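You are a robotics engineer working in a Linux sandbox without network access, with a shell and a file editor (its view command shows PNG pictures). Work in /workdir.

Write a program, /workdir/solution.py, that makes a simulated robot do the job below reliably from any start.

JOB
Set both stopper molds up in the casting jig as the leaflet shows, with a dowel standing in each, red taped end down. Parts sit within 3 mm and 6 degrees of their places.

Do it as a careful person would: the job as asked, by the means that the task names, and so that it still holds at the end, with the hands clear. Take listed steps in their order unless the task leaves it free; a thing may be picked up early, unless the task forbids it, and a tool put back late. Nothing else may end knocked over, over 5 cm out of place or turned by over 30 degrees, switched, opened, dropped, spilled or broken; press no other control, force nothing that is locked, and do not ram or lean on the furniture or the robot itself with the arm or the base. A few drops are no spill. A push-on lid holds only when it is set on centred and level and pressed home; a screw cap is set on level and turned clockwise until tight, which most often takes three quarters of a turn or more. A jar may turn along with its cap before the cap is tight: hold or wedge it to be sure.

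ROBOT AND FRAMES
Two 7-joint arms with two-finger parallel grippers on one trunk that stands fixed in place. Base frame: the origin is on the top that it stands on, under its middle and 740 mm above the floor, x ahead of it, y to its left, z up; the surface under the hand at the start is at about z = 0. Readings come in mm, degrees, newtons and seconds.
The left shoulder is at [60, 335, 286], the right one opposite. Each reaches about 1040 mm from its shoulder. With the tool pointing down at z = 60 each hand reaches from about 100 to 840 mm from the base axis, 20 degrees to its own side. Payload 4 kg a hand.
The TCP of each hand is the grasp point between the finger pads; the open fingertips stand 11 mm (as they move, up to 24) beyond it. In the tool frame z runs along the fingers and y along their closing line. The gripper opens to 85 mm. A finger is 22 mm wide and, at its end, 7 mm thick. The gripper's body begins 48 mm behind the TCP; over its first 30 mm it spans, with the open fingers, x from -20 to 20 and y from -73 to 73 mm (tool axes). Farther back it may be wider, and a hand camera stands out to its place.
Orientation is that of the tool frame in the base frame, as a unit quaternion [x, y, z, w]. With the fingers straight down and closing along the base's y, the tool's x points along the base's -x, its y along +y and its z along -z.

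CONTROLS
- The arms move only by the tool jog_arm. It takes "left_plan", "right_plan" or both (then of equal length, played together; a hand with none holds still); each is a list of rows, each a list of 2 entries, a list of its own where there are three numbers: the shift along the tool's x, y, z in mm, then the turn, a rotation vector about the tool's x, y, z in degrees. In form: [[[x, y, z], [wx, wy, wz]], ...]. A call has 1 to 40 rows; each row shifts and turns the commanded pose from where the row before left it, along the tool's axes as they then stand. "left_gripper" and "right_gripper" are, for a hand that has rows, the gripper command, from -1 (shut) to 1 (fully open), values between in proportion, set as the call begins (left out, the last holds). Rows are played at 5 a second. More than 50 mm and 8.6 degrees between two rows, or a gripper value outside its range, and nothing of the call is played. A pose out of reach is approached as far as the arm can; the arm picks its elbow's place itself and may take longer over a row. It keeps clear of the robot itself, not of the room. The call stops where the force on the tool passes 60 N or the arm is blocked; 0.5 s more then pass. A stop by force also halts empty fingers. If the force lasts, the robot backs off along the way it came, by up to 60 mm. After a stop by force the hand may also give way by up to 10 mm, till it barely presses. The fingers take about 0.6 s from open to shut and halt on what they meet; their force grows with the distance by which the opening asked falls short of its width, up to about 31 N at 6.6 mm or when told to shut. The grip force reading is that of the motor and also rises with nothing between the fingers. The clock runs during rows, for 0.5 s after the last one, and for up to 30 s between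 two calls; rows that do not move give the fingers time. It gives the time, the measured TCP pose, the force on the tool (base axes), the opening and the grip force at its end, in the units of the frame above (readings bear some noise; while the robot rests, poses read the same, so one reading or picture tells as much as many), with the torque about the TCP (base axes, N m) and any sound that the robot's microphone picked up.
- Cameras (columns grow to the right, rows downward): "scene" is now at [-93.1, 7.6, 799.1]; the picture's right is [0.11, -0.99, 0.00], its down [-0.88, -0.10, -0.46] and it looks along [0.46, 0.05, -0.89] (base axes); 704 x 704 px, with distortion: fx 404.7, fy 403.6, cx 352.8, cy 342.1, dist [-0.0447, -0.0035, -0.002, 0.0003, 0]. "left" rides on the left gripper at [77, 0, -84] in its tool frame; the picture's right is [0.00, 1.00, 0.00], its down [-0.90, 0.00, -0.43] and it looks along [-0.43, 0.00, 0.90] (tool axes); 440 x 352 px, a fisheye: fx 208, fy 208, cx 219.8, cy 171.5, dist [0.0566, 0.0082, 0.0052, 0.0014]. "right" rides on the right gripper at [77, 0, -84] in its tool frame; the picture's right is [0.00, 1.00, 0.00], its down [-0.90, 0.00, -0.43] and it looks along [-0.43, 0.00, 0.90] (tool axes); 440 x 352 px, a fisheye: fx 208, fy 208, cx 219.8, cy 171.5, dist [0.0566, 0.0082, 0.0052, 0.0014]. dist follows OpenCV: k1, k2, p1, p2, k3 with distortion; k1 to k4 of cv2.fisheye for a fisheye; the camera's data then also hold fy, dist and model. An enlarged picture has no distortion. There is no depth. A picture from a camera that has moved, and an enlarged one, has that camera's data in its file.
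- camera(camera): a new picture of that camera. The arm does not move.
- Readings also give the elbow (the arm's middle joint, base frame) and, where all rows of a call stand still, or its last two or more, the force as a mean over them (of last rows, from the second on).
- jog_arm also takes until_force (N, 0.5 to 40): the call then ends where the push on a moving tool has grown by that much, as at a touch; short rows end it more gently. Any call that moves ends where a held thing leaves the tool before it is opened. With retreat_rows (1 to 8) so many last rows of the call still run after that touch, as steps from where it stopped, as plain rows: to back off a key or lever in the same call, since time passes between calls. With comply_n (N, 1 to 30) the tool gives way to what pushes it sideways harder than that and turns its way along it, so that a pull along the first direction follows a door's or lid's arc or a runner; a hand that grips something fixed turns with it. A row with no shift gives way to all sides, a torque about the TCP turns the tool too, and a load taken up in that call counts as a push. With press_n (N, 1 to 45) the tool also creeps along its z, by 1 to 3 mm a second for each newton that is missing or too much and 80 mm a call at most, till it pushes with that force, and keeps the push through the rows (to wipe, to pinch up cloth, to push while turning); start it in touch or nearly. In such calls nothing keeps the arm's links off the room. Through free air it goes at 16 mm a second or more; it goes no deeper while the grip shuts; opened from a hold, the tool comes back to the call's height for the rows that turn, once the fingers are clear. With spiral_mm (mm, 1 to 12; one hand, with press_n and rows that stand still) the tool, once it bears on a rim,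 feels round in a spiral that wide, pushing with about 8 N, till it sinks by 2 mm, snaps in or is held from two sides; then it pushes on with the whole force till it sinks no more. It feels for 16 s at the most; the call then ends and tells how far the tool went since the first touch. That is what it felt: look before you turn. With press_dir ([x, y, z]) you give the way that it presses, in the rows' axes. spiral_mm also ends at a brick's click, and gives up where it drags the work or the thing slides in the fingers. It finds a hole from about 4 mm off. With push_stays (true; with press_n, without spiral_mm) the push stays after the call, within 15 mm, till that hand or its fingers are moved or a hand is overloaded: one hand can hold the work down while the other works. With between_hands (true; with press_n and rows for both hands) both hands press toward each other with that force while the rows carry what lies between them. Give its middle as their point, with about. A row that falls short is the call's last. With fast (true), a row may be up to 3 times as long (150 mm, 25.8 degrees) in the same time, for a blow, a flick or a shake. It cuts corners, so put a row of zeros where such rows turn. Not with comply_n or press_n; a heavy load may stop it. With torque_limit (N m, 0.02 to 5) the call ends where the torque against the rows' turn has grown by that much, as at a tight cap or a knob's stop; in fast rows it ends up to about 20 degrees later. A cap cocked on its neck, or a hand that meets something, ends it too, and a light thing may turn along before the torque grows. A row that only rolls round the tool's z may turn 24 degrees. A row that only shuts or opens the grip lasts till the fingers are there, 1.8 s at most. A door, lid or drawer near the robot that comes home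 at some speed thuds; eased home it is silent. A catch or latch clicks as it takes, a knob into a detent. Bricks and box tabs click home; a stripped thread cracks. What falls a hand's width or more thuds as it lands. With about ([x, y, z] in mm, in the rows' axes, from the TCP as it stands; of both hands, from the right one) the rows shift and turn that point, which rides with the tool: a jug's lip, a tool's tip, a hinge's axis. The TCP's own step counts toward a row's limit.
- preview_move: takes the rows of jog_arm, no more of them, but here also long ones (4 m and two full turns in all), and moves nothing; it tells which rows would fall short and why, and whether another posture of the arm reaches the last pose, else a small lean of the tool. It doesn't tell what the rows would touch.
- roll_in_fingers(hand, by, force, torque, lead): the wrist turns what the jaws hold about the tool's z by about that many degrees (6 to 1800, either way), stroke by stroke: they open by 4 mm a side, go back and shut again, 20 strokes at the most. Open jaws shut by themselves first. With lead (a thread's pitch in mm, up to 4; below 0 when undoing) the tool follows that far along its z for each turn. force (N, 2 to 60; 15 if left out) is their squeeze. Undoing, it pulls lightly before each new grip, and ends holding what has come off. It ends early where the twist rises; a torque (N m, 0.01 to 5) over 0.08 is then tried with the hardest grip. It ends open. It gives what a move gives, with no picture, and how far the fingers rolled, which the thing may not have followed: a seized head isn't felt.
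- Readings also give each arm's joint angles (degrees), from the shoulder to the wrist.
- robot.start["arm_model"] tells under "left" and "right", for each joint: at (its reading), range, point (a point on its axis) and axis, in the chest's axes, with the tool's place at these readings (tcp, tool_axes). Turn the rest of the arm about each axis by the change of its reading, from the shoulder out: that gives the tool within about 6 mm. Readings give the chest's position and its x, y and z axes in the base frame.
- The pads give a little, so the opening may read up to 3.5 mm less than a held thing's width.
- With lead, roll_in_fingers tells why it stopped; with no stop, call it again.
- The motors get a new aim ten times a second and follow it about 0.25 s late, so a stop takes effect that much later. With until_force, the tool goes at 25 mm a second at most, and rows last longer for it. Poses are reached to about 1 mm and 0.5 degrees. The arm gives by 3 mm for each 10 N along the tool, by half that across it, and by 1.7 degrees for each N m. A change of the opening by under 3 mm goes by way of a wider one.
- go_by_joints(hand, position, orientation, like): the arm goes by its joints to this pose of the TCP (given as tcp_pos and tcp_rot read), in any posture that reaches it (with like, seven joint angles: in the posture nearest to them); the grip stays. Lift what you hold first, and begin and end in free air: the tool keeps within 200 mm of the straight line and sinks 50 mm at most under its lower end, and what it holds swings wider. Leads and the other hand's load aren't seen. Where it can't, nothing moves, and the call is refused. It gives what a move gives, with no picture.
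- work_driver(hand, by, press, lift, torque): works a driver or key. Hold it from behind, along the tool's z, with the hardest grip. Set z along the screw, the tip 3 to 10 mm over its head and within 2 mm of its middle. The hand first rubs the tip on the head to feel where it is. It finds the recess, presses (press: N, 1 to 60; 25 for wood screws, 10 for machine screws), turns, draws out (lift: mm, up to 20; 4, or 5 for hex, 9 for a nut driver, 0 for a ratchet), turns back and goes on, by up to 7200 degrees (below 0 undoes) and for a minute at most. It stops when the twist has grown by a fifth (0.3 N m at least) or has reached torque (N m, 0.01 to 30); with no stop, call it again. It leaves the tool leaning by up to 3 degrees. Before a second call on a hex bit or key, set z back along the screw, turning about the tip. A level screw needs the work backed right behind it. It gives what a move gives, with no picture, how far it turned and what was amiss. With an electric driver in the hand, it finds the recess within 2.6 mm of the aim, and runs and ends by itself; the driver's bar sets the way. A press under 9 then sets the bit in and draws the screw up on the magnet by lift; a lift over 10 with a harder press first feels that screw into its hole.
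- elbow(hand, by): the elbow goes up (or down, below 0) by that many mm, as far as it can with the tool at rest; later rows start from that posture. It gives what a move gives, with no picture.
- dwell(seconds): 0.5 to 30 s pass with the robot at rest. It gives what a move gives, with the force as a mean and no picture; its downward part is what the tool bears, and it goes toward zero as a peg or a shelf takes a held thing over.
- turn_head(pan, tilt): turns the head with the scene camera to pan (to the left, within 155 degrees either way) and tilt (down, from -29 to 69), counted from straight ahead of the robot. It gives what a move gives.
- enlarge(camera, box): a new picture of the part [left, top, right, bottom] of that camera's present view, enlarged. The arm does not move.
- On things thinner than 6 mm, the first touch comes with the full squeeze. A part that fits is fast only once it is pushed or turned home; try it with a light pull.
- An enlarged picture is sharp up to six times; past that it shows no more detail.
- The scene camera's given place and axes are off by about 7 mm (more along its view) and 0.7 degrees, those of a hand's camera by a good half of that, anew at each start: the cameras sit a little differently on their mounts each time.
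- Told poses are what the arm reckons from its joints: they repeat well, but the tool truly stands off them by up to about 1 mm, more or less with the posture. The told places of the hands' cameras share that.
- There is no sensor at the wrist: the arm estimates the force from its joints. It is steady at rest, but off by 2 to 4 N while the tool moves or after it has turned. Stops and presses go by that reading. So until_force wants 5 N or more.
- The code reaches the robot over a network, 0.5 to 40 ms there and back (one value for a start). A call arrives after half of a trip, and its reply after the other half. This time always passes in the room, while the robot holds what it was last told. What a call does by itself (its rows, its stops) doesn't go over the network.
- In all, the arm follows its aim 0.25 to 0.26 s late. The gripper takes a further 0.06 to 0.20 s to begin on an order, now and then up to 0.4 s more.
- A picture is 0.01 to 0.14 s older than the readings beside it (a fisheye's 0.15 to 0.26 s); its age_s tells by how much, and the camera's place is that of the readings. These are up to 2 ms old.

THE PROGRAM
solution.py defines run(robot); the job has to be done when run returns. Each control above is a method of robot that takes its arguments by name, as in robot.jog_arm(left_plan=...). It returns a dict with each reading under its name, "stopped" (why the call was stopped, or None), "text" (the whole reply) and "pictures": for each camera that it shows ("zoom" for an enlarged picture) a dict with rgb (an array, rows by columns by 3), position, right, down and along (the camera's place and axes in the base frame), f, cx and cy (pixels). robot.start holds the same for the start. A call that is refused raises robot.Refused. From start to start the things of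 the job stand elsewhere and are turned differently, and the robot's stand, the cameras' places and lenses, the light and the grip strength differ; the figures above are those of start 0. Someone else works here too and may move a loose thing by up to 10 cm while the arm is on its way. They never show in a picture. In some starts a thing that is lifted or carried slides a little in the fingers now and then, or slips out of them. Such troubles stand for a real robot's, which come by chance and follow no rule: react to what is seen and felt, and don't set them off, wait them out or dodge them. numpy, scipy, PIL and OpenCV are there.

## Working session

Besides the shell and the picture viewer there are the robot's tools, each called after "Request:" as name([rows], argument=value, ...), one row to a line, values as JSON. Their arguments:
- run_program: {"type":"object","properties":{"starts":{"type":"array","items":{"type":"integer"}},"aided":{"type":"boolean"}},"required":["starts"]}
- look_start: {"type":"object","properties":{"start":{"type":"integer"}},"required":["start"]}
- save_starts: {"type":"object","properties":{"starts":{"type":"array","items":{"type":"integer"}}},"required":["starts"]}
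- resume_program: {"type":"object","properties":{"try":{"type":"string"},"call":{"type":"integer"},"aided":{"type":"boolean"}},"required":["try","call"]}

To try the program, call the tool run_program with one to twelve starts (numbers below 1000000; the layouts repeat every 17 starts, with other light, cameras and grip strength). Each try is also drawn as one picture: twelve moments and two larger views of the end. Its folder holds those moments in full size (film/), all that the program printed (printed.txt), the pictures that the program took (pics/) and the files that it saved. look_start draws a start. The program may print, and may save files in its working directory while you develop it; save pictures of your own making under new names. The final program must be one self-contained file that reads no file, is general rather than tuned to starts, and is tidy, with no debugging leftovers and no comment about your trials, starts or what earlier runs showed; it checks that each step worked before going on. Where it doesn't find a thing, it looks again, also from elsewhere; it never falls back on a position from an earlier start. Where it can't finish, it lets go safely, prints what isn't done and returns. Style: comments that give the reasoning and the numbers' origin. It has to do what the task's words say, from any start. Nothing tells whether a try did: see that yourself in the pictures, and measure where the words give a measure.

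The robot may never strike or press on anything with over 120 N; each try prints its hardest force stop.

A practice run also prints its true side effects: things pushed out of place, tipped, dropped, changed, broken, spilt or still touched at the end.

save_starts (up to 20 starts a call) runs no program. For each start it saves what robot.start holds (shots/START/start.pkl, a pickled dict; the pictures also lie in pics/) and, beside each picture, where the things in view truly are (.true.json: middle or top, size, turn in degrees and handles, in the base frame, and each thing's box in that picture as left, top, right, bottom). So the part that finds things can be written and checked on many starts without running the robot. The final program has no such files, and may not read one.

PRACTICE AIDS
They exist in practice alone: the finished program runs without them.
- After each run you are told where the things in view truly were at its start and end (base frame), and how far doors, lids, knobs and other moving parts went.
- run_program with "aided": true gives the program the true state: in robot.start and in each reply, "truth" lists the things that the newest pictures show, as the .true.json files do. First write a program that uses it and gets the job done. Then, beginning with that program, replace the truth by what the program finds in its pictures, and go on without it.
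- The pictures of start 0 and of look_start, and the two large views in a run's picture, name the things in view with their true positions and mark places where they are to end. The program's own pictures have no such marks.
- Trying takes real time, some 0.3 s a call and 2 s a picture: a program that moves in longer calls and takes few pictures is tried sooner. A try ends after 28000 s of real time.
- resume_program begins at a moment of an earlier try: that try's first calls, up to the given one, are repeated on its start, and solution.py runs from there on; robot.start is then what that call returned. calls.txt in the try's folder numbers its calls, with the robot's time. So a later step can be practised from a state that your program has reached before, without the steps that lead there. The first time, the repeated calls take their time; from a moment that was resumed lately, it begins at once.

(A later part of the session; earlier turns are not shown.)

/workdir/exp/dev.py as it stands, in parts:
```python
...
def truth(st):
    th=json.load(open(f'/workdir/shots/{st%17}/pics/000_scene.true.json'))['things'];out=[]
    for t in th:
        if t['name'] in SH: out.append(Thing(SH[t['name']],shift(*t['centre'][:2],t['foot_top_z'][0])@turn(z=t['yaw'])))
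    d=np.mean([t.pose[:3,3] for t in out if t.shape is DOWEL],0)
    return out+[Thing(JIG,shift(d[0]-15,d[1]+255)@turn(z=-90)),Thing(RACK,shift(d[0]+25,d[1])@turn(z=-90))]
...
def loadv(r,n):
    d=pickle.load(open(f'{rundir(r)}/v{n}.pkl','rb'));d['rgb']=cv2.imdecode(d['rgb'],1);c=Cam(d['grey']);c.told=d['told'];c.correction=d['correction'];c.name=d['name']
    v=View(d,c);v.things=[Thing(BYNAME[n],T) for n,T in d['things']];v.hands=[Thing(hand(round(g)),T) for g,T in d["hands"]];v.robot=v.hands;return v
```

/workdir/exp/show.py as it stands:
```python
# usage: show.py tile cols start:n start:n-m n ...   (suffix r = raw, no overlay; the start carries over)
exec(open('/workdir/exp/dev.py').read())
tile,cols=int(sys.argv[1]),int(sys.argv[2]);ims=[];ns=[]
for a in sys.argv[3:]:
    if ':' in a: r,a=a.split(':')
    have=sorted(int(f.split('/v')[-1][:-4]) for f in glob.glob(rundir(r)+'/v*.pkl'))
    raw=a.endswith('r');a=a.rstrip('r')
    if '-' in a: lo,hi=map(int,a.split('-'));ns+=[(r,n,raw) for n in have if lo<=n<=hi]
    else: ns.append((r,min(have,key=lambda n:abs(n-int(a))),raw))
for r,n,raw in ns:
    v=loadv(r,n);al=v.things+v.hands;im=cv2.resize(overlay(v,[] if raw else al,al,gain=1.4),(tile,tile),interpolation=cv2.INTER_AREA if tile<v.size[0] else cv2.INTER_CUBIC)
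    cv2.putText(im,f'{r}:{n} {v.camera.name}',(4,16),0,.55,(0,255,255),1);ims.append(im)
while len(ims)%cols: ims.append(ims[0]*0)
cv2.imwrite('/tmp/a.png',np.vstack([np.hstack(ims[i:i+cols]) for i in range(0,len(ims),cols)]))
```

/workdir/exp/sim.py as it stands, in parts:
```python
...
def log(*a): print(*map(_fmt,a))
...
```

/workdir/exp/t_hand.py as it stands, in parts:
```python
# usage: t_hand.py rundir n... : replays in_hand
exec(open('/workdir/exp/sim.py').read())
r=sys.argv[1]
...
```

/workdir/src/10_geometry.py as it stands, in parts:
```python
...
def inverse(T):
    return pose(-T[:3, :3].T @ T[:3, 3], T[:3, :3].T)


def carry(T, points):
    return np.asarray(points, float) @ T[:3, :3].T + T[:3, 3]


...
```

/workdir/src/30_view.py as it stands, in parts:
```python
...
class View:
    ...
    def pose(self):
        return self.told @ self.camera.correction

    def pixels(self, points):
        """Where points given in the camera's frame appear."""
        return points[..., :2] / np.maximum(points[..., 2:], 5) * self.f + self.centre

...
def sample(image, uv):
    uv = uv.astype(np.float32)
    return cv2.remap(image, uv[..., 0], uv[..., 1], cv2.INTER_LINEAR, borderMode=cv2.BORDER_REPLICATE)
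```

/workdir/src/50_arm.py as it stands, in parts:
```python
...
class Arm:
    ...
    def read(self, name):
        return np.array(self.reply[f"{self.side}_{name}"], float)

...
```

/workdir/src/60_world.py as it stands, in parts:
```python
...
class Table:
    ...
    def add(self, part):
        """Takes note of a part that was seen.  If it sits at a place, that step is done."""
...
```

Request:
run_program(starts=[2,3,14,6,7,9], aided=true)

```text
start 2: the program ran to its end; ended at 1009 s after 623 calls; force stops 0; side effects: none; picture: runs/028_start2/film.png
truly, at the start (base frame, mm): mold half middle [135.0, 218.0, 23.0], turned -25.0 degrees; mold half middle [149.0, -26.0, 23.0], turned -81.0 degrees; mold half middle [453.0, 256.0, 23.0], turned 113.0 degrees; mold half middle [282.0, 401.0, 23.0], turned 56.0 degrees; mold collar middle [349.0, 241.0, 10.0], turned 105.0 degrees; upright middle [466.0, -62.0, 62.0], turned 141.0 degrees; taped dowel middle [350.0, -235.0, 89.0], turned -90.0 degrees; upright middle [209.0, -373.0, 62.0], turned -18.0 degrees; taped dowel middle [350.0, -315.0, 89.0], turned -90.0 degrees; bridge bar middle [240.0, -25.0, 10.0], turned -85.0 degrees; leaflet middle [608.0, -53.0, 133.0], turned -89.0 degrees; brass post middle [392.0, -440.0, 93.0], turned -90.0 degrees; long stem middle [392.0, -480.0, 55.0], turned -90.0 degrees; short stem middle [348.0, -460.0, 35.0], turned -90.0 degrees; long stem middle [392.0, -520.0, 55.0], turned -90.0 degrees; short stem middle [348.0, -500.0, 35.0], turned -90.0 degrees
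truly, at the end (base frame, mm): mold half middle [346.0, 28.0, 33.0], turned 90.0 degrees; mold half middle [324.0, 28.0, 33.0], turned -90.0 degrees; mold half middle [346.0, -68.0, 33.0], turned 90.0 degrees; mold half middle [324.0, -68.0, 33.0], turned -90.0 degrees; mold collar middle [335.0, -20.0, 34.0], turned -90.0 degrees; upright middle [335.0, 98.0, 72.0], turned -90.0 degrees; taped dowel middle [334.0, 28.0, 107.0], turned -90.0 degrees; upright middle [335.0, -138.0, 72.0], turned 90.0 degrees; taped dowel middle [384.0, -376.0, 23.0], turned 66.0 degrees; bridge bar middle [334.0, -20.0, 120.0], turned -90.0 degrees; raindrop middle [243.0, -674.0, 18.0], turned -90.0 degrees; walnut base middle [335.0, -760.0, 13.0], turned -90.0 degrees; raindrop middle [243.0, -618.0, 18.0], turned -90.0 degrees; red scrap tray middle [330.0, 730.0, 13.0], turned -90.0 degrees; lantern frame middle [415.0, 980.0, 107.0], turned -90.0 degrees; raindrop middle [243.0, -562.0, 18.0], turned -90.0 degrees
left rear mold half: the part left the fingers
right front mold half: the part has slid so that the fingers would be in the way
right front mold half: there is no clear way for the arm
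left upright: the part left the fingers
bridge bar: the part left the fingers
right dowel: the part left the fingers
Stopping: no dowel can be taken hold of.
Not done: right dowel.

start 3: the program ran to its end; ended at 609 s after 390 calls; force stops 0; side effects: none; picture: runs/028_start3/film.png
truly, at the start (base frame, mm): mold half middle [242.0, 258.0, 23.0], turned 17.0 degrees; mold half middle [489.0, 331.0, 23.0], turned 32.0 degrees; mold half middle [257.0, 125.0, 23.0], turned -70.0 degrees; mold half middle [208.0, 406.0, 23.0], turned -31.0 degrees; mold collar middle [366.0, 270.0, 10.0], turned -113.0 degrees; upright middle [427.0, -16.0, 62.0], turned 91.0 degrees; taped dowel middle [350.0, -235.0, 89.0], turned -90.0 degrees; upright middle [480.0, -294.0, 62.0], turned -140.0 degrees; taped dowel middle [350.0, -315.0, 89.0], turned -90.0 degrees; bridge bar middle [165.0, -49.0, 10.0], turned 83.0 degrees; brass post middle [392.0, -440.0, 93.0], turned -90.0 degrees; leaflet middle [581.0, 24.0, 133.0], turned -92.0 degrees; long stem middle [392.0, -480.0, 55.0], turned -90.0 degrees; short stem middle [348.0, -460.0, 35.0], turned -90.0 degrees; long stem middle [392.0, -520.0, 55.0], turned -90.0 degrees; short stem middle [348.0, -500.0, 35.0], turned -90.0 degrees
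truly, at the end (base frame, mm): mold half middle [324.0, -68.0, 33.0], turned -90.0 degrees; mold half middle [324.0, 28.0, 33.0], turned -90.0 degrees; mold half middle [346.0, -68.0, 33.0], turned 90.0 degrees; mold half middle [346.0, 28.0, 33.0], turned 90.0 degrees; mold collar middle [335.0, -20.0, 34.0], turned 90.0 degrees; upright middle [335.0, 98.0, 72.0], turned -90.0 degrees; taped dowel middle [350.0, -235.0, 89.0], turned -90.0 degrees; upright middle [335.0, -138.0, 72.0], turned 90.0 degrees; taped dowel middle [350.0, -315.0, 89.0], turned -90.0 degrees; bridge bar middle [227.0, 0.0, 38.0], turned -11.0 degrees; raindrop middle [243.0, -674.0, 18.0], turned -90.0 degrees; walnut base middle [335.0, -760.0, 13.0], turned -90.0 degrees; raindrop middle [243.0, -618.0, 18.0], turned -90.0 degrees; red scrap tray middle [330.0, 730.0, 13.0], turned -90.0 degrees; amber pane middle [415.0, 928.0, 56.0], turned 0.0 degrees; brass post middle [392.0, -560.0, 93.0], turned -90.0 degrees
bridge bar: the part left the fingers
Stopping: no bridge bar can be taken hold of.
Not done: bridge bar, left dowel, right dowel.

start 14: the program ran to its end; ended at 812 s after 522 calls; force stops 0; side effects: none; picture: runs/028_start14/film.png
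truly, at the start (base frame, mm): mold half middle [339.0, 297.0, 23.0], turned 60.0 degrees; mold half middle [427.0, 28.0, 23.0], turned -157.0 degrees; mold half middle [429.0, 287.0, 23.0], turned -87.0 degrees; mold half middle [161.0, 248.0, 23.0], turned -171.0 degrees; mold collar middle [233.0, 456.0, 10.0], turned -150.0 degrees; upright middle [236.0, -297.0, 62.0], turned 10.0 degrees; taped dowel middle [300.0, -135.0, 89.0], turned -90.0 degrees; upright middle [439.0, -53.0, 62.0], turned -110.0 degrees; taped dowel middle [300.0, -215.0, 89.0], turned -90.0 degrees; bridge bar middle [188.0, -31.0, 10.0], turned 101.0 degrees; leaflet middle [575.0, 71.0, 133.0], turned -89.0 degrees; brass post middle [342.0, -340.0, 93.0], turned -90.0 degrees; short stem middle [298.0, -360.0, 35.0], turned -90.0 degrees; long stem middle [342.0, -380.0, 55.0], turned -90.0 degrees
truly, at the end (base frame, mm): mold half middle [296.0, 32.0, 33.0], turned 89.0 degrees; mold half middle [275.0, 128.0, 33.0], turned -90.0 degrees; mold half middle [274.0, 32.0, 33.0], turned -91.0 degrees; mold half middle [296.0, 128.0, 33.0], turned 90.0 degrees; mold collar middle [285.0, 79.0, 34.0], turned 89.0 degrees; upright middle [285.0, -38.0, 72.0], turned 90.0 degrees; taped dowel middle [285.0, 32.0, 107.0], turned -118.0 degrees; upright middle [285.0, 198.0, 72.0], turned 90.0 degrees; taped dowel middle [284.0, 128.0, 107.0], turned -90.0 degrees; bridge bar middle [285.0, 80.0, 120.0], turned -90.0 degrees; red scrap tray middle [280.0, 830.0, 13.0], turned -90.0 degrees; walnut base middle [285.0, -660.0, 13.0], turned -90.0 degrees; raindrop middle [193.0, -574.0, 18.0], turned -90.0 degrees; amber pane middle [420.0, 845.0, 52.0], turned -90.0 degrees; thumb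 nut middle [417.0, 1028.0, 131.0], turned -90.0 degrees; lantern roof middle [365.0, 1080.0, 138.0], turned -90.0 degrees
left front mold half: the part left the fingers
collar: the part left the fingers
left upright: the part left the fingers
left dowel: the part left the fingers
All ten parts are seen at their places.

start 6: the program ran to its end; ended at 1141 s after 738 calls; force stops 0; side effects: none; picture: runs/028_start6/film.png
truly, at the start (base frame, mm): mold half middle [211.0, 139.0, 23.0], turned -6.0 degrees; mold half middle [93.0, 208.0, 23.0], turned 26.0 degrees; mold half middle [444.0, 68.0, 23.0], turned -74.0 degrees; mold half middle [302.0, 184.0, 23.0], turned -118.0 degrees; mold collar middle [424.0, 264.0, 10.0], turned -64.0 degrees; upright middle [240.0, -297.0, 62.0], turned 99.0 degrees; taped dowel middle [350.0, -235.0, 89.0], turned -90.0 degrees; upright middle [530.0, -275.0, 62.0], turned -41.0 degrees; taped dowel middle [350.0, -315.0, 89.0], turned -90.0 degrees; bridge bar middle [168.0, -45.0, 10.0], turned -124.0 degrees; leaflet middle [603.0, 51.0, 133.0], turned -92.0 degrees; brass post middle [392.0, -440.0, 93.0], turned -90.0 degrees; long stem middle [392.0, -480.0, 55.0], turned -90.0 degrees; short stem middle [348.0, -460.0, 35.0], turned -90.0 degrees; long stem middle [392.0, -520.0, 55.0], turned -90.0 degrees; short stem middle [348.0, -500.0, 35.0], turned -90.0 degrees
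truly, at the end (base frame, mm): mold half middle [325.0, -68.0, 33.0], turned -90.0 degrees; mold half middle [346.0, 28.0, 33.0], turned 90.0 degrees; mold half middle [347.0, -68.0, 33.0], turned 90.0 degrees; mold half middle [324.0, 28.0, 33.0], turned -90.0 degrees; mold collar middle [336.0, -20.0, 34.0], turned -90.0 degrees; upright middle [335.0, 98.0, 72.0], turned -90.0 degrees; taped dowel middle [334.0, 28.0, 107.0], turned -79.0 degrees; upright middle [335.0, -138.0, 72.0], turned -90.0 degrees; taped dowel middle [335.0, -69.0, 107.0], turned -50.0 degrees; bridge bar middle [335.0, -20.0, 120.0], turned 90.0 degrees; raindrop middle [243.0, -674.0, 18.0], turned -90.0 degrees; walnut base middle [335.0, -760.0, 13.0], turned -90.0 degrees; raindrop middle [243.0, -618.0, 18.0], turned -90.0 degrees; lantern roof middle [415.0, 980.0, 138.0], turned -90.0 degrees; red scrap tray middle [330.0, 730.0, 13.0], turned -90.0 degrees; lantern frame middle [415.0, 980.0, 107.0], turned -90.0 degrees
right rear mold half: the part left the fingers
collar: the part left the fingers
left upright: the part left the fingers
bridge bar: the part left the fingers
right dowel: the part left the fingers
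right dowel: the part is not where the hand expected it
All ten parts are seen at their places.

start 7: the program ran to its end; ended at 1170 s after 737 calls; force stops 0; side effects: none; picture: runs/028_start7/film.png
truly, at the start (base frame, mm): mold half middle [212.0, 200.0, 23.0], turned 21.0 degrees; mold half middle [174.0, 111.0, 23.0], turned -85.0 degrees; mold half middle [455.0, 160.0, 23.0], turned 83.0 degrees; mold half middle [398.0, 111.0, 23.0], turned 94.0 degrees; mold collar middle [424.0, 334.0, 10.0], turned -110.0 degrees; upright middle [229.0, -181.0, 62.0], turned 23.0 degrees; taped dowel middle [350.0, -235.0, 89.0], turned -90.0 degrees; upright middle [478.0, -302.0, 62.0], turned 32.0 degrees; taped dowel middle [350.0, -315.0, 89.0], turned -90.0 degrees; bridge bar middle [151.0, -138.0, 10.0], turned 102.0 degrees; leaflet middle [620.0, 4.0, 133.0], turned -89.0 degrees; brass post middle [392.0, -440.0, 93.0], turned -90.0 degrees; long stem middle [392.0, -480.0, 55.0], turned -90.0 degrees; short stem middle [348.0, -460.0, 35.0], turned -90.0 degrees; short stem middle [348.0, -500.0, 35.0], turned -90.0 degrees; long stem middle [392.0, -520.0, 55.0], turned -90.0 degrees
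truly, at the end (base frame, mm): mold half middle [324.0, 28.0, 33.0], turned -90.0 degrees; mold half middle [346.0, -68.0, 33.0], turned 90.0 degrees; mold half middle [346.0, 28.0, 33.0], turned 90.0 degrees; mold half middle [324.0, -68.0, 33.0], turned -90.0 degrees; mold collar middle [335.0, -21.0, 34.0], turned 90.0 degrees; upright middle [335.0, 98.0, 72.0], turned 90.0 degrees; taped dowel middle [334.0, 27.0, 107.0], turned -90.0 degrees; upright middle [335.0, -138.0, 72.0], turned -90.0 degrees; taped dowel middle [334.0, -69.0, 107.0], turned -19.0 degrees; bridge bar middle [334.0, -21.0, 120.0], turned -90.0 degrees; raindrop middle [243.0, -674.0, 18.0], turned -90.0 degrees; walnut base middle [335.0, -760.0, 13.0], turned -90.0 degrees; raindrop middle [243.0, -618.0, 18.0], turned -90.0 degrees; lantern roof middle [415.0, 980.0, 138.0], turned -90.0 degrees; red scrap tray middle [330.0, 730.0, 13.0], turned -90.0 degrees; thumb nut middle [467.0, 928.0, 131.0], turned -90.0 degrees
left rear mold half: the part left the fingers
right front mold half: the part is not where the hand expected it
collar: the part left the fingers
right upright: the part left the fingers
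bridge bar: the part left the fingers
right dowel: the part left the fingers
All ten parts are seen at their places.

start 9: the program ran to its end; ended at 381 s after 251 calls; force stops 0; side effects: none; picture: runs/028_start9/film.png
truly, at the start (base frame, mm): mold half middle [168.0, 152.0, 23.0], turned 147.0 degrees; mold half middle [353.0, 415.0, 23.0], turned -103.0 degrees; mold half middle [89.0, 198.0, 23.0], turned 169.0 degrees; mold half middle [427.0, 108.0, 23.0], turned -49.0 degrees; mold collar middle [246.0, 307.0, 10.0], turned -9.0 degrees; upright middle [423.0, 14.0, 62.0], turned -106.0 degrees; taped dowel middle [300.0, -185.0, 89.0], turned -90.0 degrees; upright middle [400.0, -77.0, 62.0], turned 56.0 degrees; taped dowel middle [300.0, -265.0, 89.0], turned -90.0 degrees; bridge bar middle [121.0, -97.0, 10.0], turned -86.0 degrees; leaflet middle [569.0, -1.0, 133.0], turned -89.0 degrees; brass post middle [342.0, -390.0, 93.0], turned -90.0 degrees; long stem middle [342.0, -430.0, 55.0], turned -90.0 degrees; short stem middle [298.0, -410.0, 35.0], turned -90.0 degrees; long stem middle [342.0, -470.0, 55.0], turned -90.0 degrees
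truly, at the end (base frame, mm): mold half middle [296.0, -18.0, 33.0], turned 90.0 degrees; mold half middle [617.0, 476.0, 11.0], turned -177.0 degrees; mold half middle [297.0, 78.0, 33.0], turned 90.0 degrees; mold half middle [274.0, 78.0, 33.0], turned -90.0 degrees; mold collar middle [246.0, 307.0, 10.0], turned -9.0 degrees; upright middle [423.0, 14.0, 62.0], turned -106.0 degrees; taped dowel middle [300.0, -185.0, 89.0], turned -90.0 degrees; upright middle [400.0, -77.0, 62.0], turned 56.0 degrees; taped dowel middle [300.0, -265.0, 89.0], turned -90.0 degrees; bridge bar middle [121.0, -97.0, 10.0], turned -86.0 degrees; red scrap tray middle [280.0, 780.0, 13.0], turned -90.0 degrees; walnut base middle [285.0, -710.0, 13.0], turned -90.0 degrees; raindrop middle [193.0, -624.0, 18.0], turned -90.0 degrees; amber pane middle [420.0, 795.0, 52.0], turned -90.0 degrees; raindrop middle [193.0, -568.0, 18.0], turned -90.0 degrees; brass post middle [342.0, -510.0, 93.0], turned -90.0 degrees
right front mold half: the part left the fingers
Stopping: no mold half can be taken hold of.
Not done: right front mold half, collar, left upright, right upright, bridge bar, left dowel, right dowel.
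```

```bash
cd /workdir; for s in 2 3 9; do echo == $s; awk '/SABOTAGE/{n=NR} {l[NR]=$0} END{for(i=n;i<=NR;i++) print l[i]}' runs/028_start$s/log.txt | grep -v "confirm\|placed\|travel" | tail -22 | cut -c1-190; done
```

```text
== 2
971s #594 SABOTAGE dowel T([350.4 -308.0 296.1] cam 90 lean 0) 0
972s #595 ! attempt Trouble('the part left the fingers')
972s #595 > survey
976s #603   candidate <dowel [387.1 -371.6 3.94] yaw 74.9 up [1 0 0]> q0.92 f0.98 e54
976s #612 > attempt right dowel
976s #612 choose -> None (2.9)
976s #612 > survey
976s #623 > search [dowel]
976s #623 choose -> None (2.5)
976s #623 end 277.3
== 3
506s #329   anyhow <bridge bar [226.8 -1.08 36.0] yaw 169.1 up [-0.19 0.85 0.48]> q0.92 f0.98 e285
506s #329 > inspect bridge bar [230.2 1.18 20.0]
506s #329 > inspect bridge bar [228.4 -34.4 0]
526s #338 > attempt bridge bar
526s #338 choose -> None (0.0)
526s #338 > survey
526s #341   candidate <bridge bar [255.7 -3.57 9.66] yaw 170.2 up [0 -0 1]> q0.77 f0.99 e89
526s #342   candidate <bridge bar [246.9 -641.9 10.07] yaw -179.9 up [0 -0 1]> q0.49 f1.00 e44
526s #343   candidate <bridge bar [255.6 -3.57 9.81] yaw 170.2 up [0 -0 1]> q0.80 f1.00 e94
526s #343 > inspect bridge bar [230.1 1.13 20.0]
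540s #352   anyhow <bridge bar [226.7 -1.11 36.0] yaw 169.1 up [-0.2 0.85 0.49]> q0.91 f0.98 e268
540s #352 > inspect bridge bar [229.8 1.33 20.0]
560s #361 > search [bridge bar]
570s #366   candidate <bridge bar [222.4 -20.9 9.79] yaw 161.0 up [0 -0 1]> q0.73 f1.00 e93
570s #366 > inspect bridge bar [199.3 -4.95 20.0]
574s #371   candidate <bridge bar [227.7 5.55 10.19] yaw 172.2 up [-0 -0 1]> q0.62 f1.00 e100
574s #371 > inspect bridge bar [205.8 7.67 20.0]
579s #376   candidate <bridge bar [346.7 -752.6 15.93] yaw 113.6 up [0 1 0]> q0.22 f0.85 e-23
579s #376 > inspect bridge bar [297.3 -615.1 20.0]
592s #388   anyhow <bridge bar [366.0 -755.0 17.06] yaw 90.1 up [0.02 0.45 0.9]> q0.70 f1.00 e103
592s #388 choose -> None (4.1)
609s #390 end 138.3
== 9
371s #236 SABOTAGE mold half T([393.0 228.2 259.9] cam 19 lean 0) 0
372s #237 ! attempt Trouble('the part left the fingers')
372s #237 > survey
377s #243   candidate <mold half [615.8 475.3 10.9] yaw -176.7 up [-0 1 -0]> q0.98 f1.00 e107
377s #246 > attempt right front mold half
377s #246 choose -> None (0.7)
377s #246 > survey
377s #251 > search [mold half]
377s #251 choose -> None (0.7)
377s #251 end 69.6
```

```bash
cd /workdir && ls runs/028_start3/v3*.pkl | xargs -n1 basename | tr '\n' ' '; python exp/show.py 600 3 028_start2:603 028_start3:341r 348r 352r 388 028_start9:248
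```

```text
v30.pkl v302.pkl v305.pkl v316.pkl v317.pkl v318.pkl v319.pkl v320.pkl v321.pkl v325.pkl v329.pkl v332.pkl v333.pkl v334.pkl v335.pkl v336.pkl v337.pkl v338.pkl v339.pkl v34.pkl v340.pkl v341.pkl v342.pkl v343.pkl v344.pkl v348.pkl v352.pkl v355.pkl v356.pkl v357.pkl v358.pkl v359.pkl v360.pkl v361.pkl v365.pkl v366.pkl v370.pkl v371.pkl v375.pkl v376.pkl v380.pkl v384.pkl v388.pkl v39.pkl 
```

View /tmp/a.png

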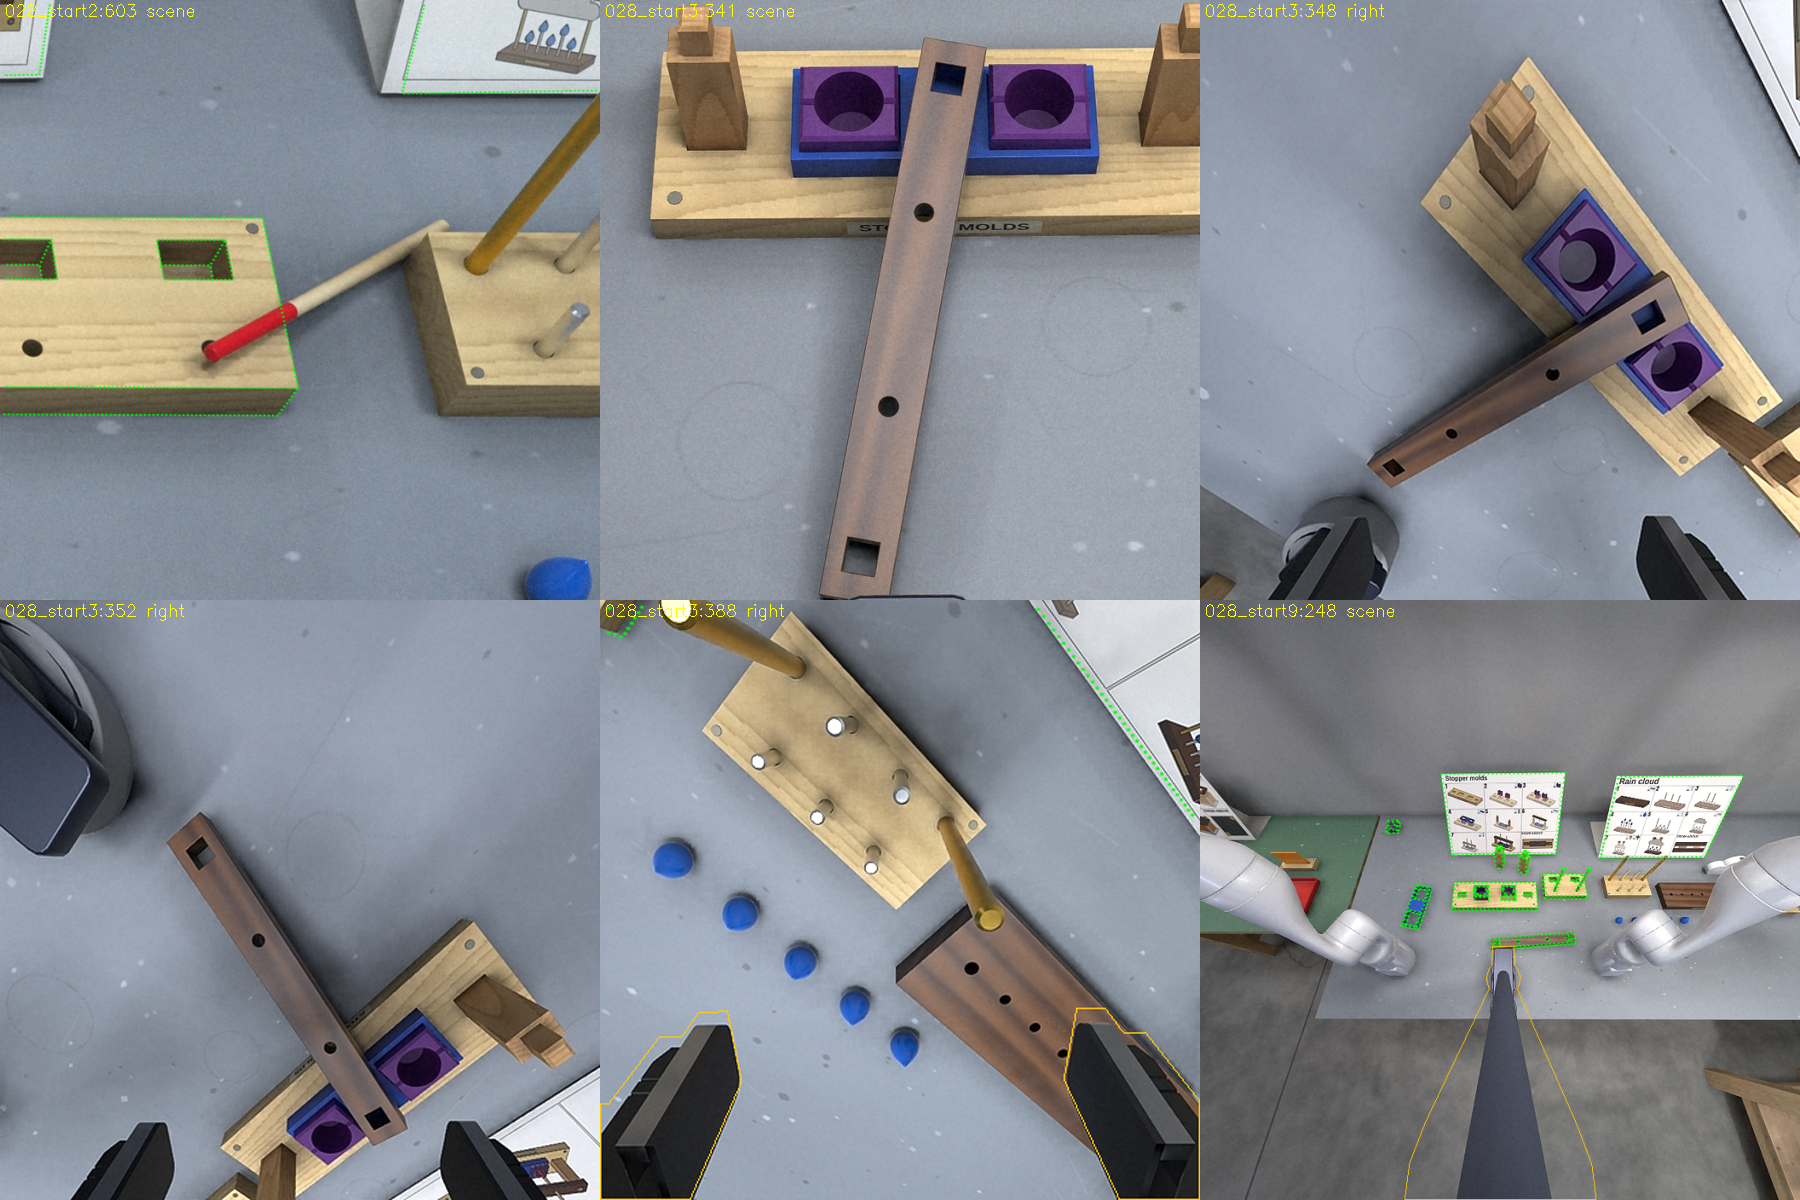

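```bash
cd /workdir && grep -H anyhow runs/02[2-8]_start*/log.txt | sed 's/.log.txt//; s/runs.//' | awk '{k=$1 $5; if(c[k]++<2) print}' | cut -c1-140; cat > /tmp/t10.py <<'EOF'
exec(open('/workdir/exp/sim.py').read())
import os
ims=[]
done=set()
for d in sorted(glob.glob('/workdir/runs/02[2-8]_start*')):
    r=os.path.basename(d);st=int(r.split('start')[1])%17
    if st in done: continue
    done.add(st)
    n=[int(l.split('#')[1].split()[0]) for l in open(d+'/log.txt') if '> survey' in l][0]
    v=loadv(r,n+2);j=truth(st)[-2].pose[:3,3]
    xs=np.arange(520,300,-1.);ys=np.arange(600,150,-1.5)
    P=np.dstack([np.repeat(xs[:,None],len(ys),1)+j[0],np.repeat(ys[None],len(xs),0)+j[1],np.zeros((len(xs),len(ys)))])
    im=(sample(v.rgb,v.pixels(carry(inverse(v.pose),P)))[...,::-1]*1.6).clip(0,255).astype(np.uint8).copy()
    for x in (380,400,420,440,460): cv2.line(im,(140,520-x),(150,520-x),(0,0,255));cv2.putText(im,str(x),(152,524-x),0,.35,(0,0,255))
    cv2.putText(im,str(st),(2,14),0,.5,(0,255,255));ims.append(im)
while len(ims)%5: ims.append(ims[0]*0)
cv2.imwrite('/tmp/a.png',np.vstack([np.hstack(ims[k:k+5]) for k in range(0,len(ims),5)]))
EOF
python /tmp/t10.py
```

```text
022_start10:90s #70   anyhow <mold half [74.9 81.6 23.4] yaw 2.7 up [0 0 1]> q0.84 f0.99 e306
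022_start8:149s #98   anyhow <mold half [292.3 -63.6 41.4] yaw -102.9 up [-0.95 0 -0.32]> q0.86 f0.99 e211
022_start8:555s #380   anyhow <upright [349.1 -268.4 25.9] yaw -0.8 up [0.88 0.48 -0.01]> q0.68 f0.99 e78
022_start8:594s #399   anyhow <upright [424.9 441.7 9.61] yaw -44.4 up [0 1 0]> q0.88 f1.00 e285
023_start12:311s #234   anyhow <mold half [274.3 -17.32 34.5] yaw -90.1 up [-0 -0.01 1]> q0.94 f0.93 e206
023_start12:344s #245   anyhow <mold half [273.1 78.4 33.8] yaw -89.2 up [-0 -0.01 1]> q0.88 f0.89 e190
023_start13:338s #248   anyhow <mold half [322.7 -68.6 34.1] yaw -90.1 up [0.01 -0 1]> q0.94 f0.87 e256
023_start13:367s #259   anyhow <mold half [324.0 27.3 33.7] yaw -90.6 up [-0 -0.01 1]> q0.91 f0.86 e234
024_start10:90s #67   anyhow <mold half [74.8 81.7 23.4] yaw 2.8 up [0 0 1]> q0.83 f0.99 e308
025_start1:643s #395   anyhow <dowel [303.6 -403.7 33.3] yaw 97.5 up [1 0 0.03]> q0.92 f0.99 e222
025_start1:837s #467   anyhow <dowel [311.0 -395.4 32.7] yaw 105.1 up [1 -0 0.03]> q0.84 f0.99 e196
025_start1:945s #505   anyhow <dowel [310.6 -394.6 33.0] yaw 105.1 up [1 -0 0.04]> q0.84 f0.99 e200
025_start1:1052s #543   anyhow <dowel [310.4 -393.5 33.0] yaw 105.0 up [1 -0 0.04]> q0.84 f0.99 e198
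025_start1:1161s #581   anyhow <dowel [310.2 -392.5 32.8] yaw 105.1 up [1 0 0.04]> q0.84 f0.99 e201
025_start1:1269s #619   anyhow <dowel [309.4 -390.8 32.7] yaw 105.0 up [1 -0 0.04]> q0.83 f0.99 e194
025_start1:1378s #657   anyhow <dowel [309.2 -390.2 32.7] yaw 105.0 up [1 0 0.03]> q0.84 f0.99 e202
025_start1:1486s #695   anyhow <dowel [309.0 -389.6 32.7] yaw 105.0 up [1 0 0.03]> q0.85 f0.99 e204
025_start1:1594s #733   anyhow <dowel [308.3 -387.9 32.3] yaw 105.1 up [1 -0 0.03]> q0.84 f0.99 e202
025_start1:1698s #771   anyhow <dowel [307.8 -386.7 32.4] yaw 105.0 up [1 0 0.03]> q0.85 f0.99 e206
025_start1:1805s #809   anyhow <dowel [307.4 -386.2 32.4] yaw 105.0 up [1 -0 0.03]> q0.86 f0.99 e208
025_start1:1907s #847   anyhow <dowel [307.4 -385.7 31.9] yaw 105.0 up [1 -0 0.04]> q0.86 f0.99 e208
025_start1:2017s #885   anyhow <dowel [306.5 -383.6 32.3] yaw 105.0 up [1 -0 0.03]> q0.85 f0.99 e208
025_start1:2124s #923   anyhow <dowel [297.6 -373.7 32.0] yaw 104.8 up [1 -0 0.03]> q0.91 f0.99 e225
025_start1:2236s #961   anyhow <dowel [269.1 -366.1 20.9] yaw 107.3 up [0.98 -0 0.21]> q0.91 f0.99 e221
025_start10:90s #67   anyhow <mold half [74.9 81.8 23.4] yaw 2.7 up [0 0 1]> q0.82 f0.99 e309
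026_start14:509s #297   anyhow <mold half [273.5 128.1 33.9] yaw -90.0 up [0 -0.02 1]> q0.79 f0.83 e172
026_start14:556s #324   anyhow <mold half [274.1 128.1 34.2] yaw -89.9 up [-0 0.01 1]> q0.81 f0.85 e175
026_start14:619s #358   anyhow <mold half [274.2 128.2 34.0] yaw -89.9 up [-0 0.01 1]> q0.84 f0.84 e178
026_start14:665s #385   anyhow <mold half [273.8 128.0 34.4] yaw -89.8 up [-0 0.01 1]> q0.84 f0.88 e193
026_start14:706s #412   anyhow <mold half [274.2 128.2 34.2] yaw -89.9 up [-0 0.01 1]> q0.81 f0.83 e182
026_start14:754s #440   anyhow <mold half [273.8 128.0 34.8] yaw -89.8 up [0 0.01 1]> q0.81 f0.90 e194
026_start14:810s #470   anyhow <mold half [274.1 128.2 34.2] yaw -89.9 up [-0 0.01 1]> q0.78 f0.84 e171
026_start14:856s #498   anyhow <mold half [273.2 127.9 33.9] yaw -89.9 up [0 -0.02 1]> q0.82 f0.90 e192
026_start14:934s #540   anyhow <mold half [273.6 128.2 33.9] yaw -89.9 up [-0 -0.02 1]> q0.83 f0.84 e182
026_start14:993s #571   anyhow <mold half [273.6 128.1 33.8] yaw -89.9 up [-0 -0.02 1]> q0.76 f0.84 e166
026_start14:1062s #612   anyhow <mold half [273.9 128.2 34.0] yaw -90.0 up [-0 0 1]> q0.80 f0.84 e173
026_start16:496s #329   anyhow <mold half [324.4 -67.6 33.6] yaw -90.3 up [0.01 -0.01 1]> q0.85 f0.84 e180
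026_start16:1035s #681   anyhow <dowel [366.4 -128.8 109.4] yaw 153.6 up [0 0 1]> q0.97 f0.99 e139
026_start2:125s #91   anyhow <mold half [349.1 57.7 47.4] yaw 89.7 up [-0 0 1]> q0.72 f0.81 e241
026_start2:350s #230   anyhow <mold half [323.1 27.7 34.5] yaw -89.9 up [0.01 -0.01 1]> q0.89 f0.86 e214
026_start2:460s #305   anyhow <mold half [323.1 27.7 34.5] yaw -89.9 up [0.01 -0.01 1]> q0.88 f0.89 e210
026_start2:724s #482   anyhow <mold half [346.2 25.9 32.7] yaw 6.8 up [-1 0.06 -0.01]> q0.53 f0.87 e57
026_start2:752s #493   anyhow <bridge bar [290.0 -9.53 54.9] yaw -129.5 up [-0.29 -0.32 -0.9]> q0.96 f1.00 e539
026_start2:823s #536   anyhow <mold half [334.8 29.5 40.5] yaw 89.6 up [0 -0.99 -0.12]> q0.95 f0.98 e189
026_start3:318s #195   anyhow <mold half [306.8 86.1 48.1] yaw -161.7 up [1 0.01 -0]> q0.83 f0.96 e158
028_start14:380s #246   anyhow <collar [353.6 110.1 23.0] yaw -89.9 up [0 0.56 -0.83]> q0.97 f1.00 e676
028_start2:832s #501   anyhow <bridge bar [334.6 -15.87 65.8] yaw 64.7 up [0 0 -1]> q0.94 f1.00 e514
028_start3:506s #329   anyhow <bridge bar [226.8 -1.08 36.0] yaw 169.1 up [-0.19 0.85 0.48]> q0.92 f0.98 e285
028_start3:540s #352   anyhow <bridge bar [226.7 -1.11 36.0] yaw 169.1 up [-0.2 0.85 0.49]> q0.91 f0.98 e268
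028_start3:592s #388   anyhow <bridge bar [366.0 -755.0 17.06] yaw 90.1 up [0.02 0.45 0.9]> q0.70 f1.00 e103
028_start6:180s #126   anyhow <mold half [314.3 36.2 49.4] yaw -178.7 up [-1 0.03 0.07]> q0.86 f0.94 e223
028_start6:448s #295   anyhow <collar [423.1 149.1 20.8] yaw -4.1 up [0 -0.48 0.88]> q0.98 f1.00 e679
028_start6:564s #368   anyhow <upright [416.6 -113.6 25.9] yaw 106.4 up [0.08 -0.97 0.25]> q0.95 f1.00 e323
028_start6:921s #580   anyhow <dowel [214.8 -311.7 3.94] yaw -49.9 up [1 0 0]> q0.89 f0.99 e184
028_start7:122s #92   anyhow <mold half [405.6 82.4 23.1] yaw 87.0 up [-0 0.76 -0.66]> q0.90 f0.99 e282
028_start7:804s #528   anyhow <bridge bar [264.6 -76.4 50.4] yaw -157.1 up [-0.28 -0.1 -0.95]> q0.98 f1.00 e540
028_start7:1020s #641   anyhow <dowel [360.8 -347.5 31.8] yaw 88.1 up [1 -0 0.02]> q0.89 f0.99 e219Traceback (most recent call last):
  File "/tmp/t10.py", line 9, in <module>
    n=[int(l.split('#')[1].split()[0]) for l in open(d+'/log.txt') if '> survey' in l][0]
      ~~~~~~~~~~~~~~~~~~~~~~~~~~~~~~~~~~~~~~~~~~~~~~~~~~~~~~~~~~~~~~~~~~~~~~~~~~~~~~~~^^^
IndexError: list index out of range
```

View /tmp/a.png

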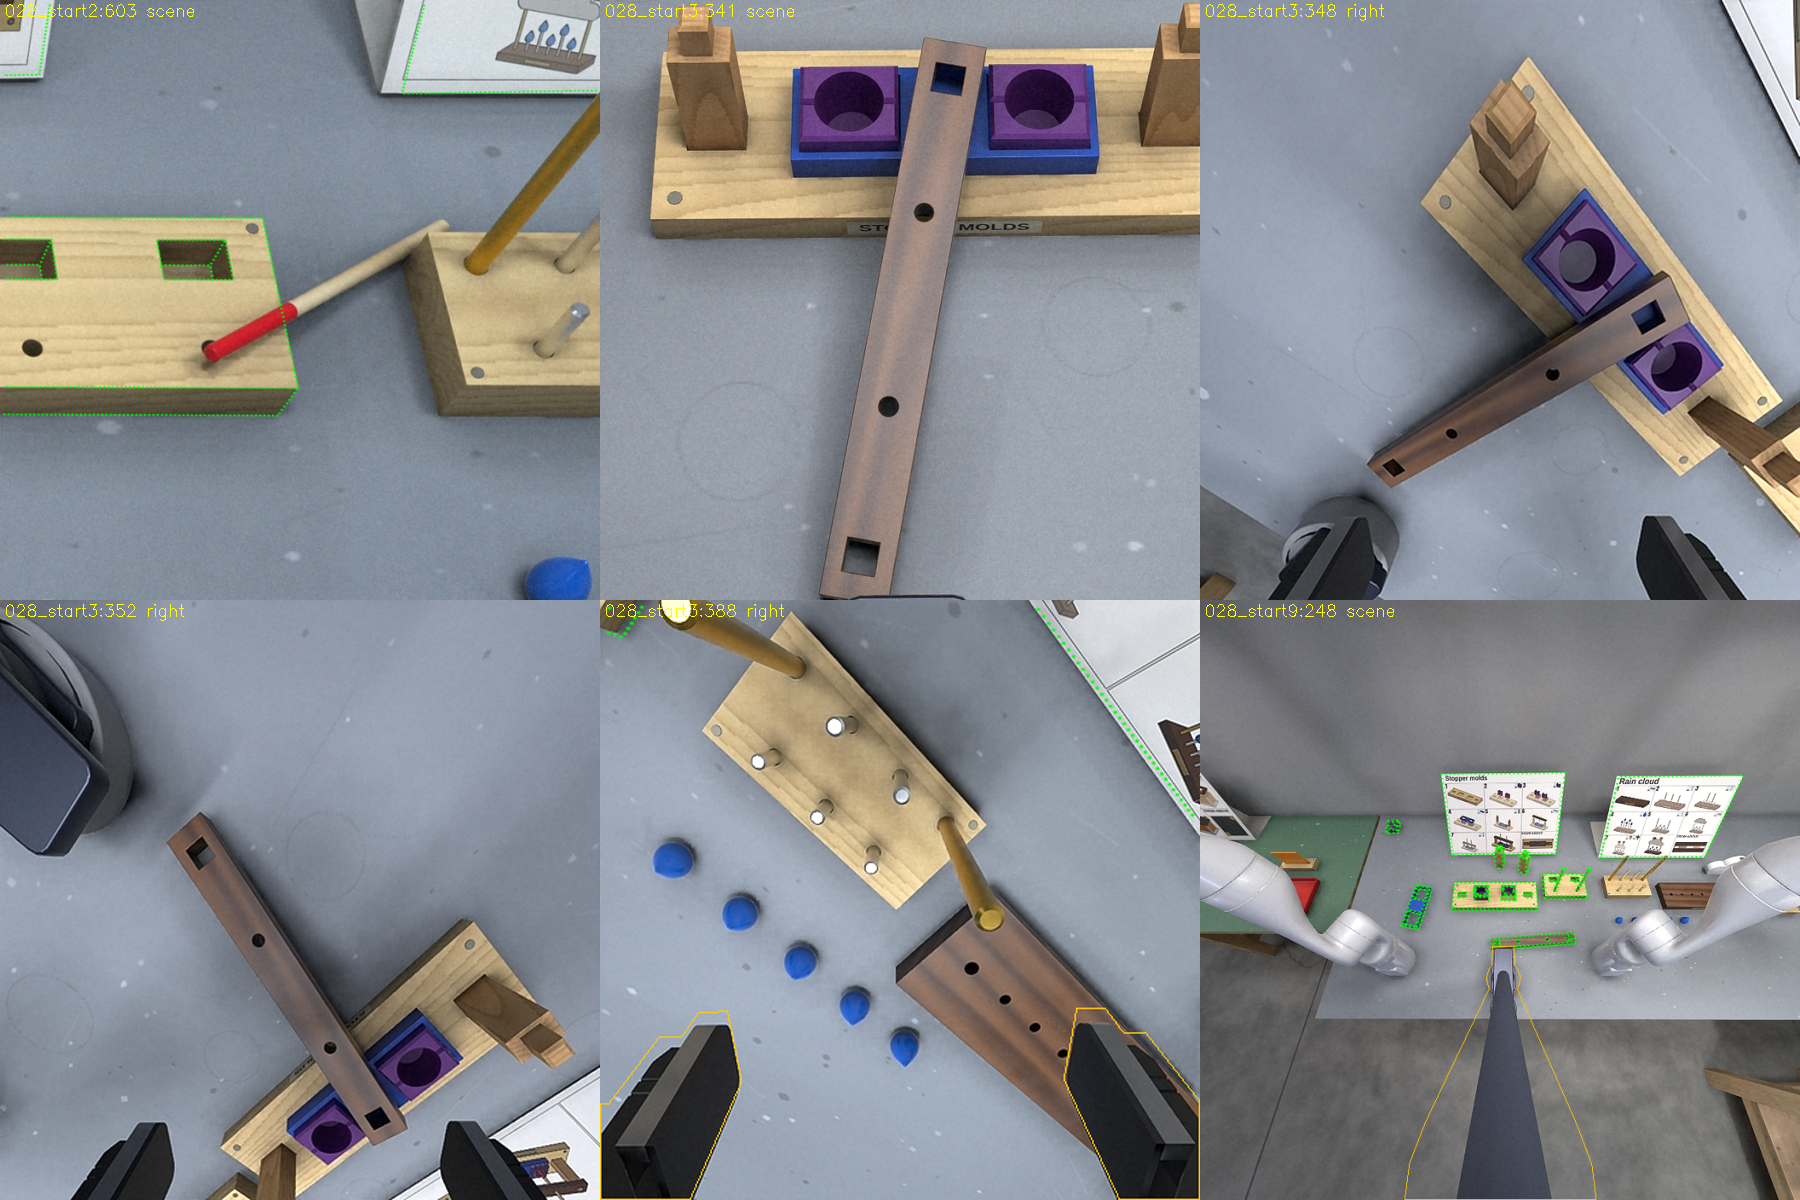

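```bash
cd /workdir && sed -i "s/    if st in done: continue/    if st in done or '> survey' not in open(d+'\/log.txt').read(): continue/" /tmp/t10.py && python /tmp/t10.py
```

```text
(no output)
```

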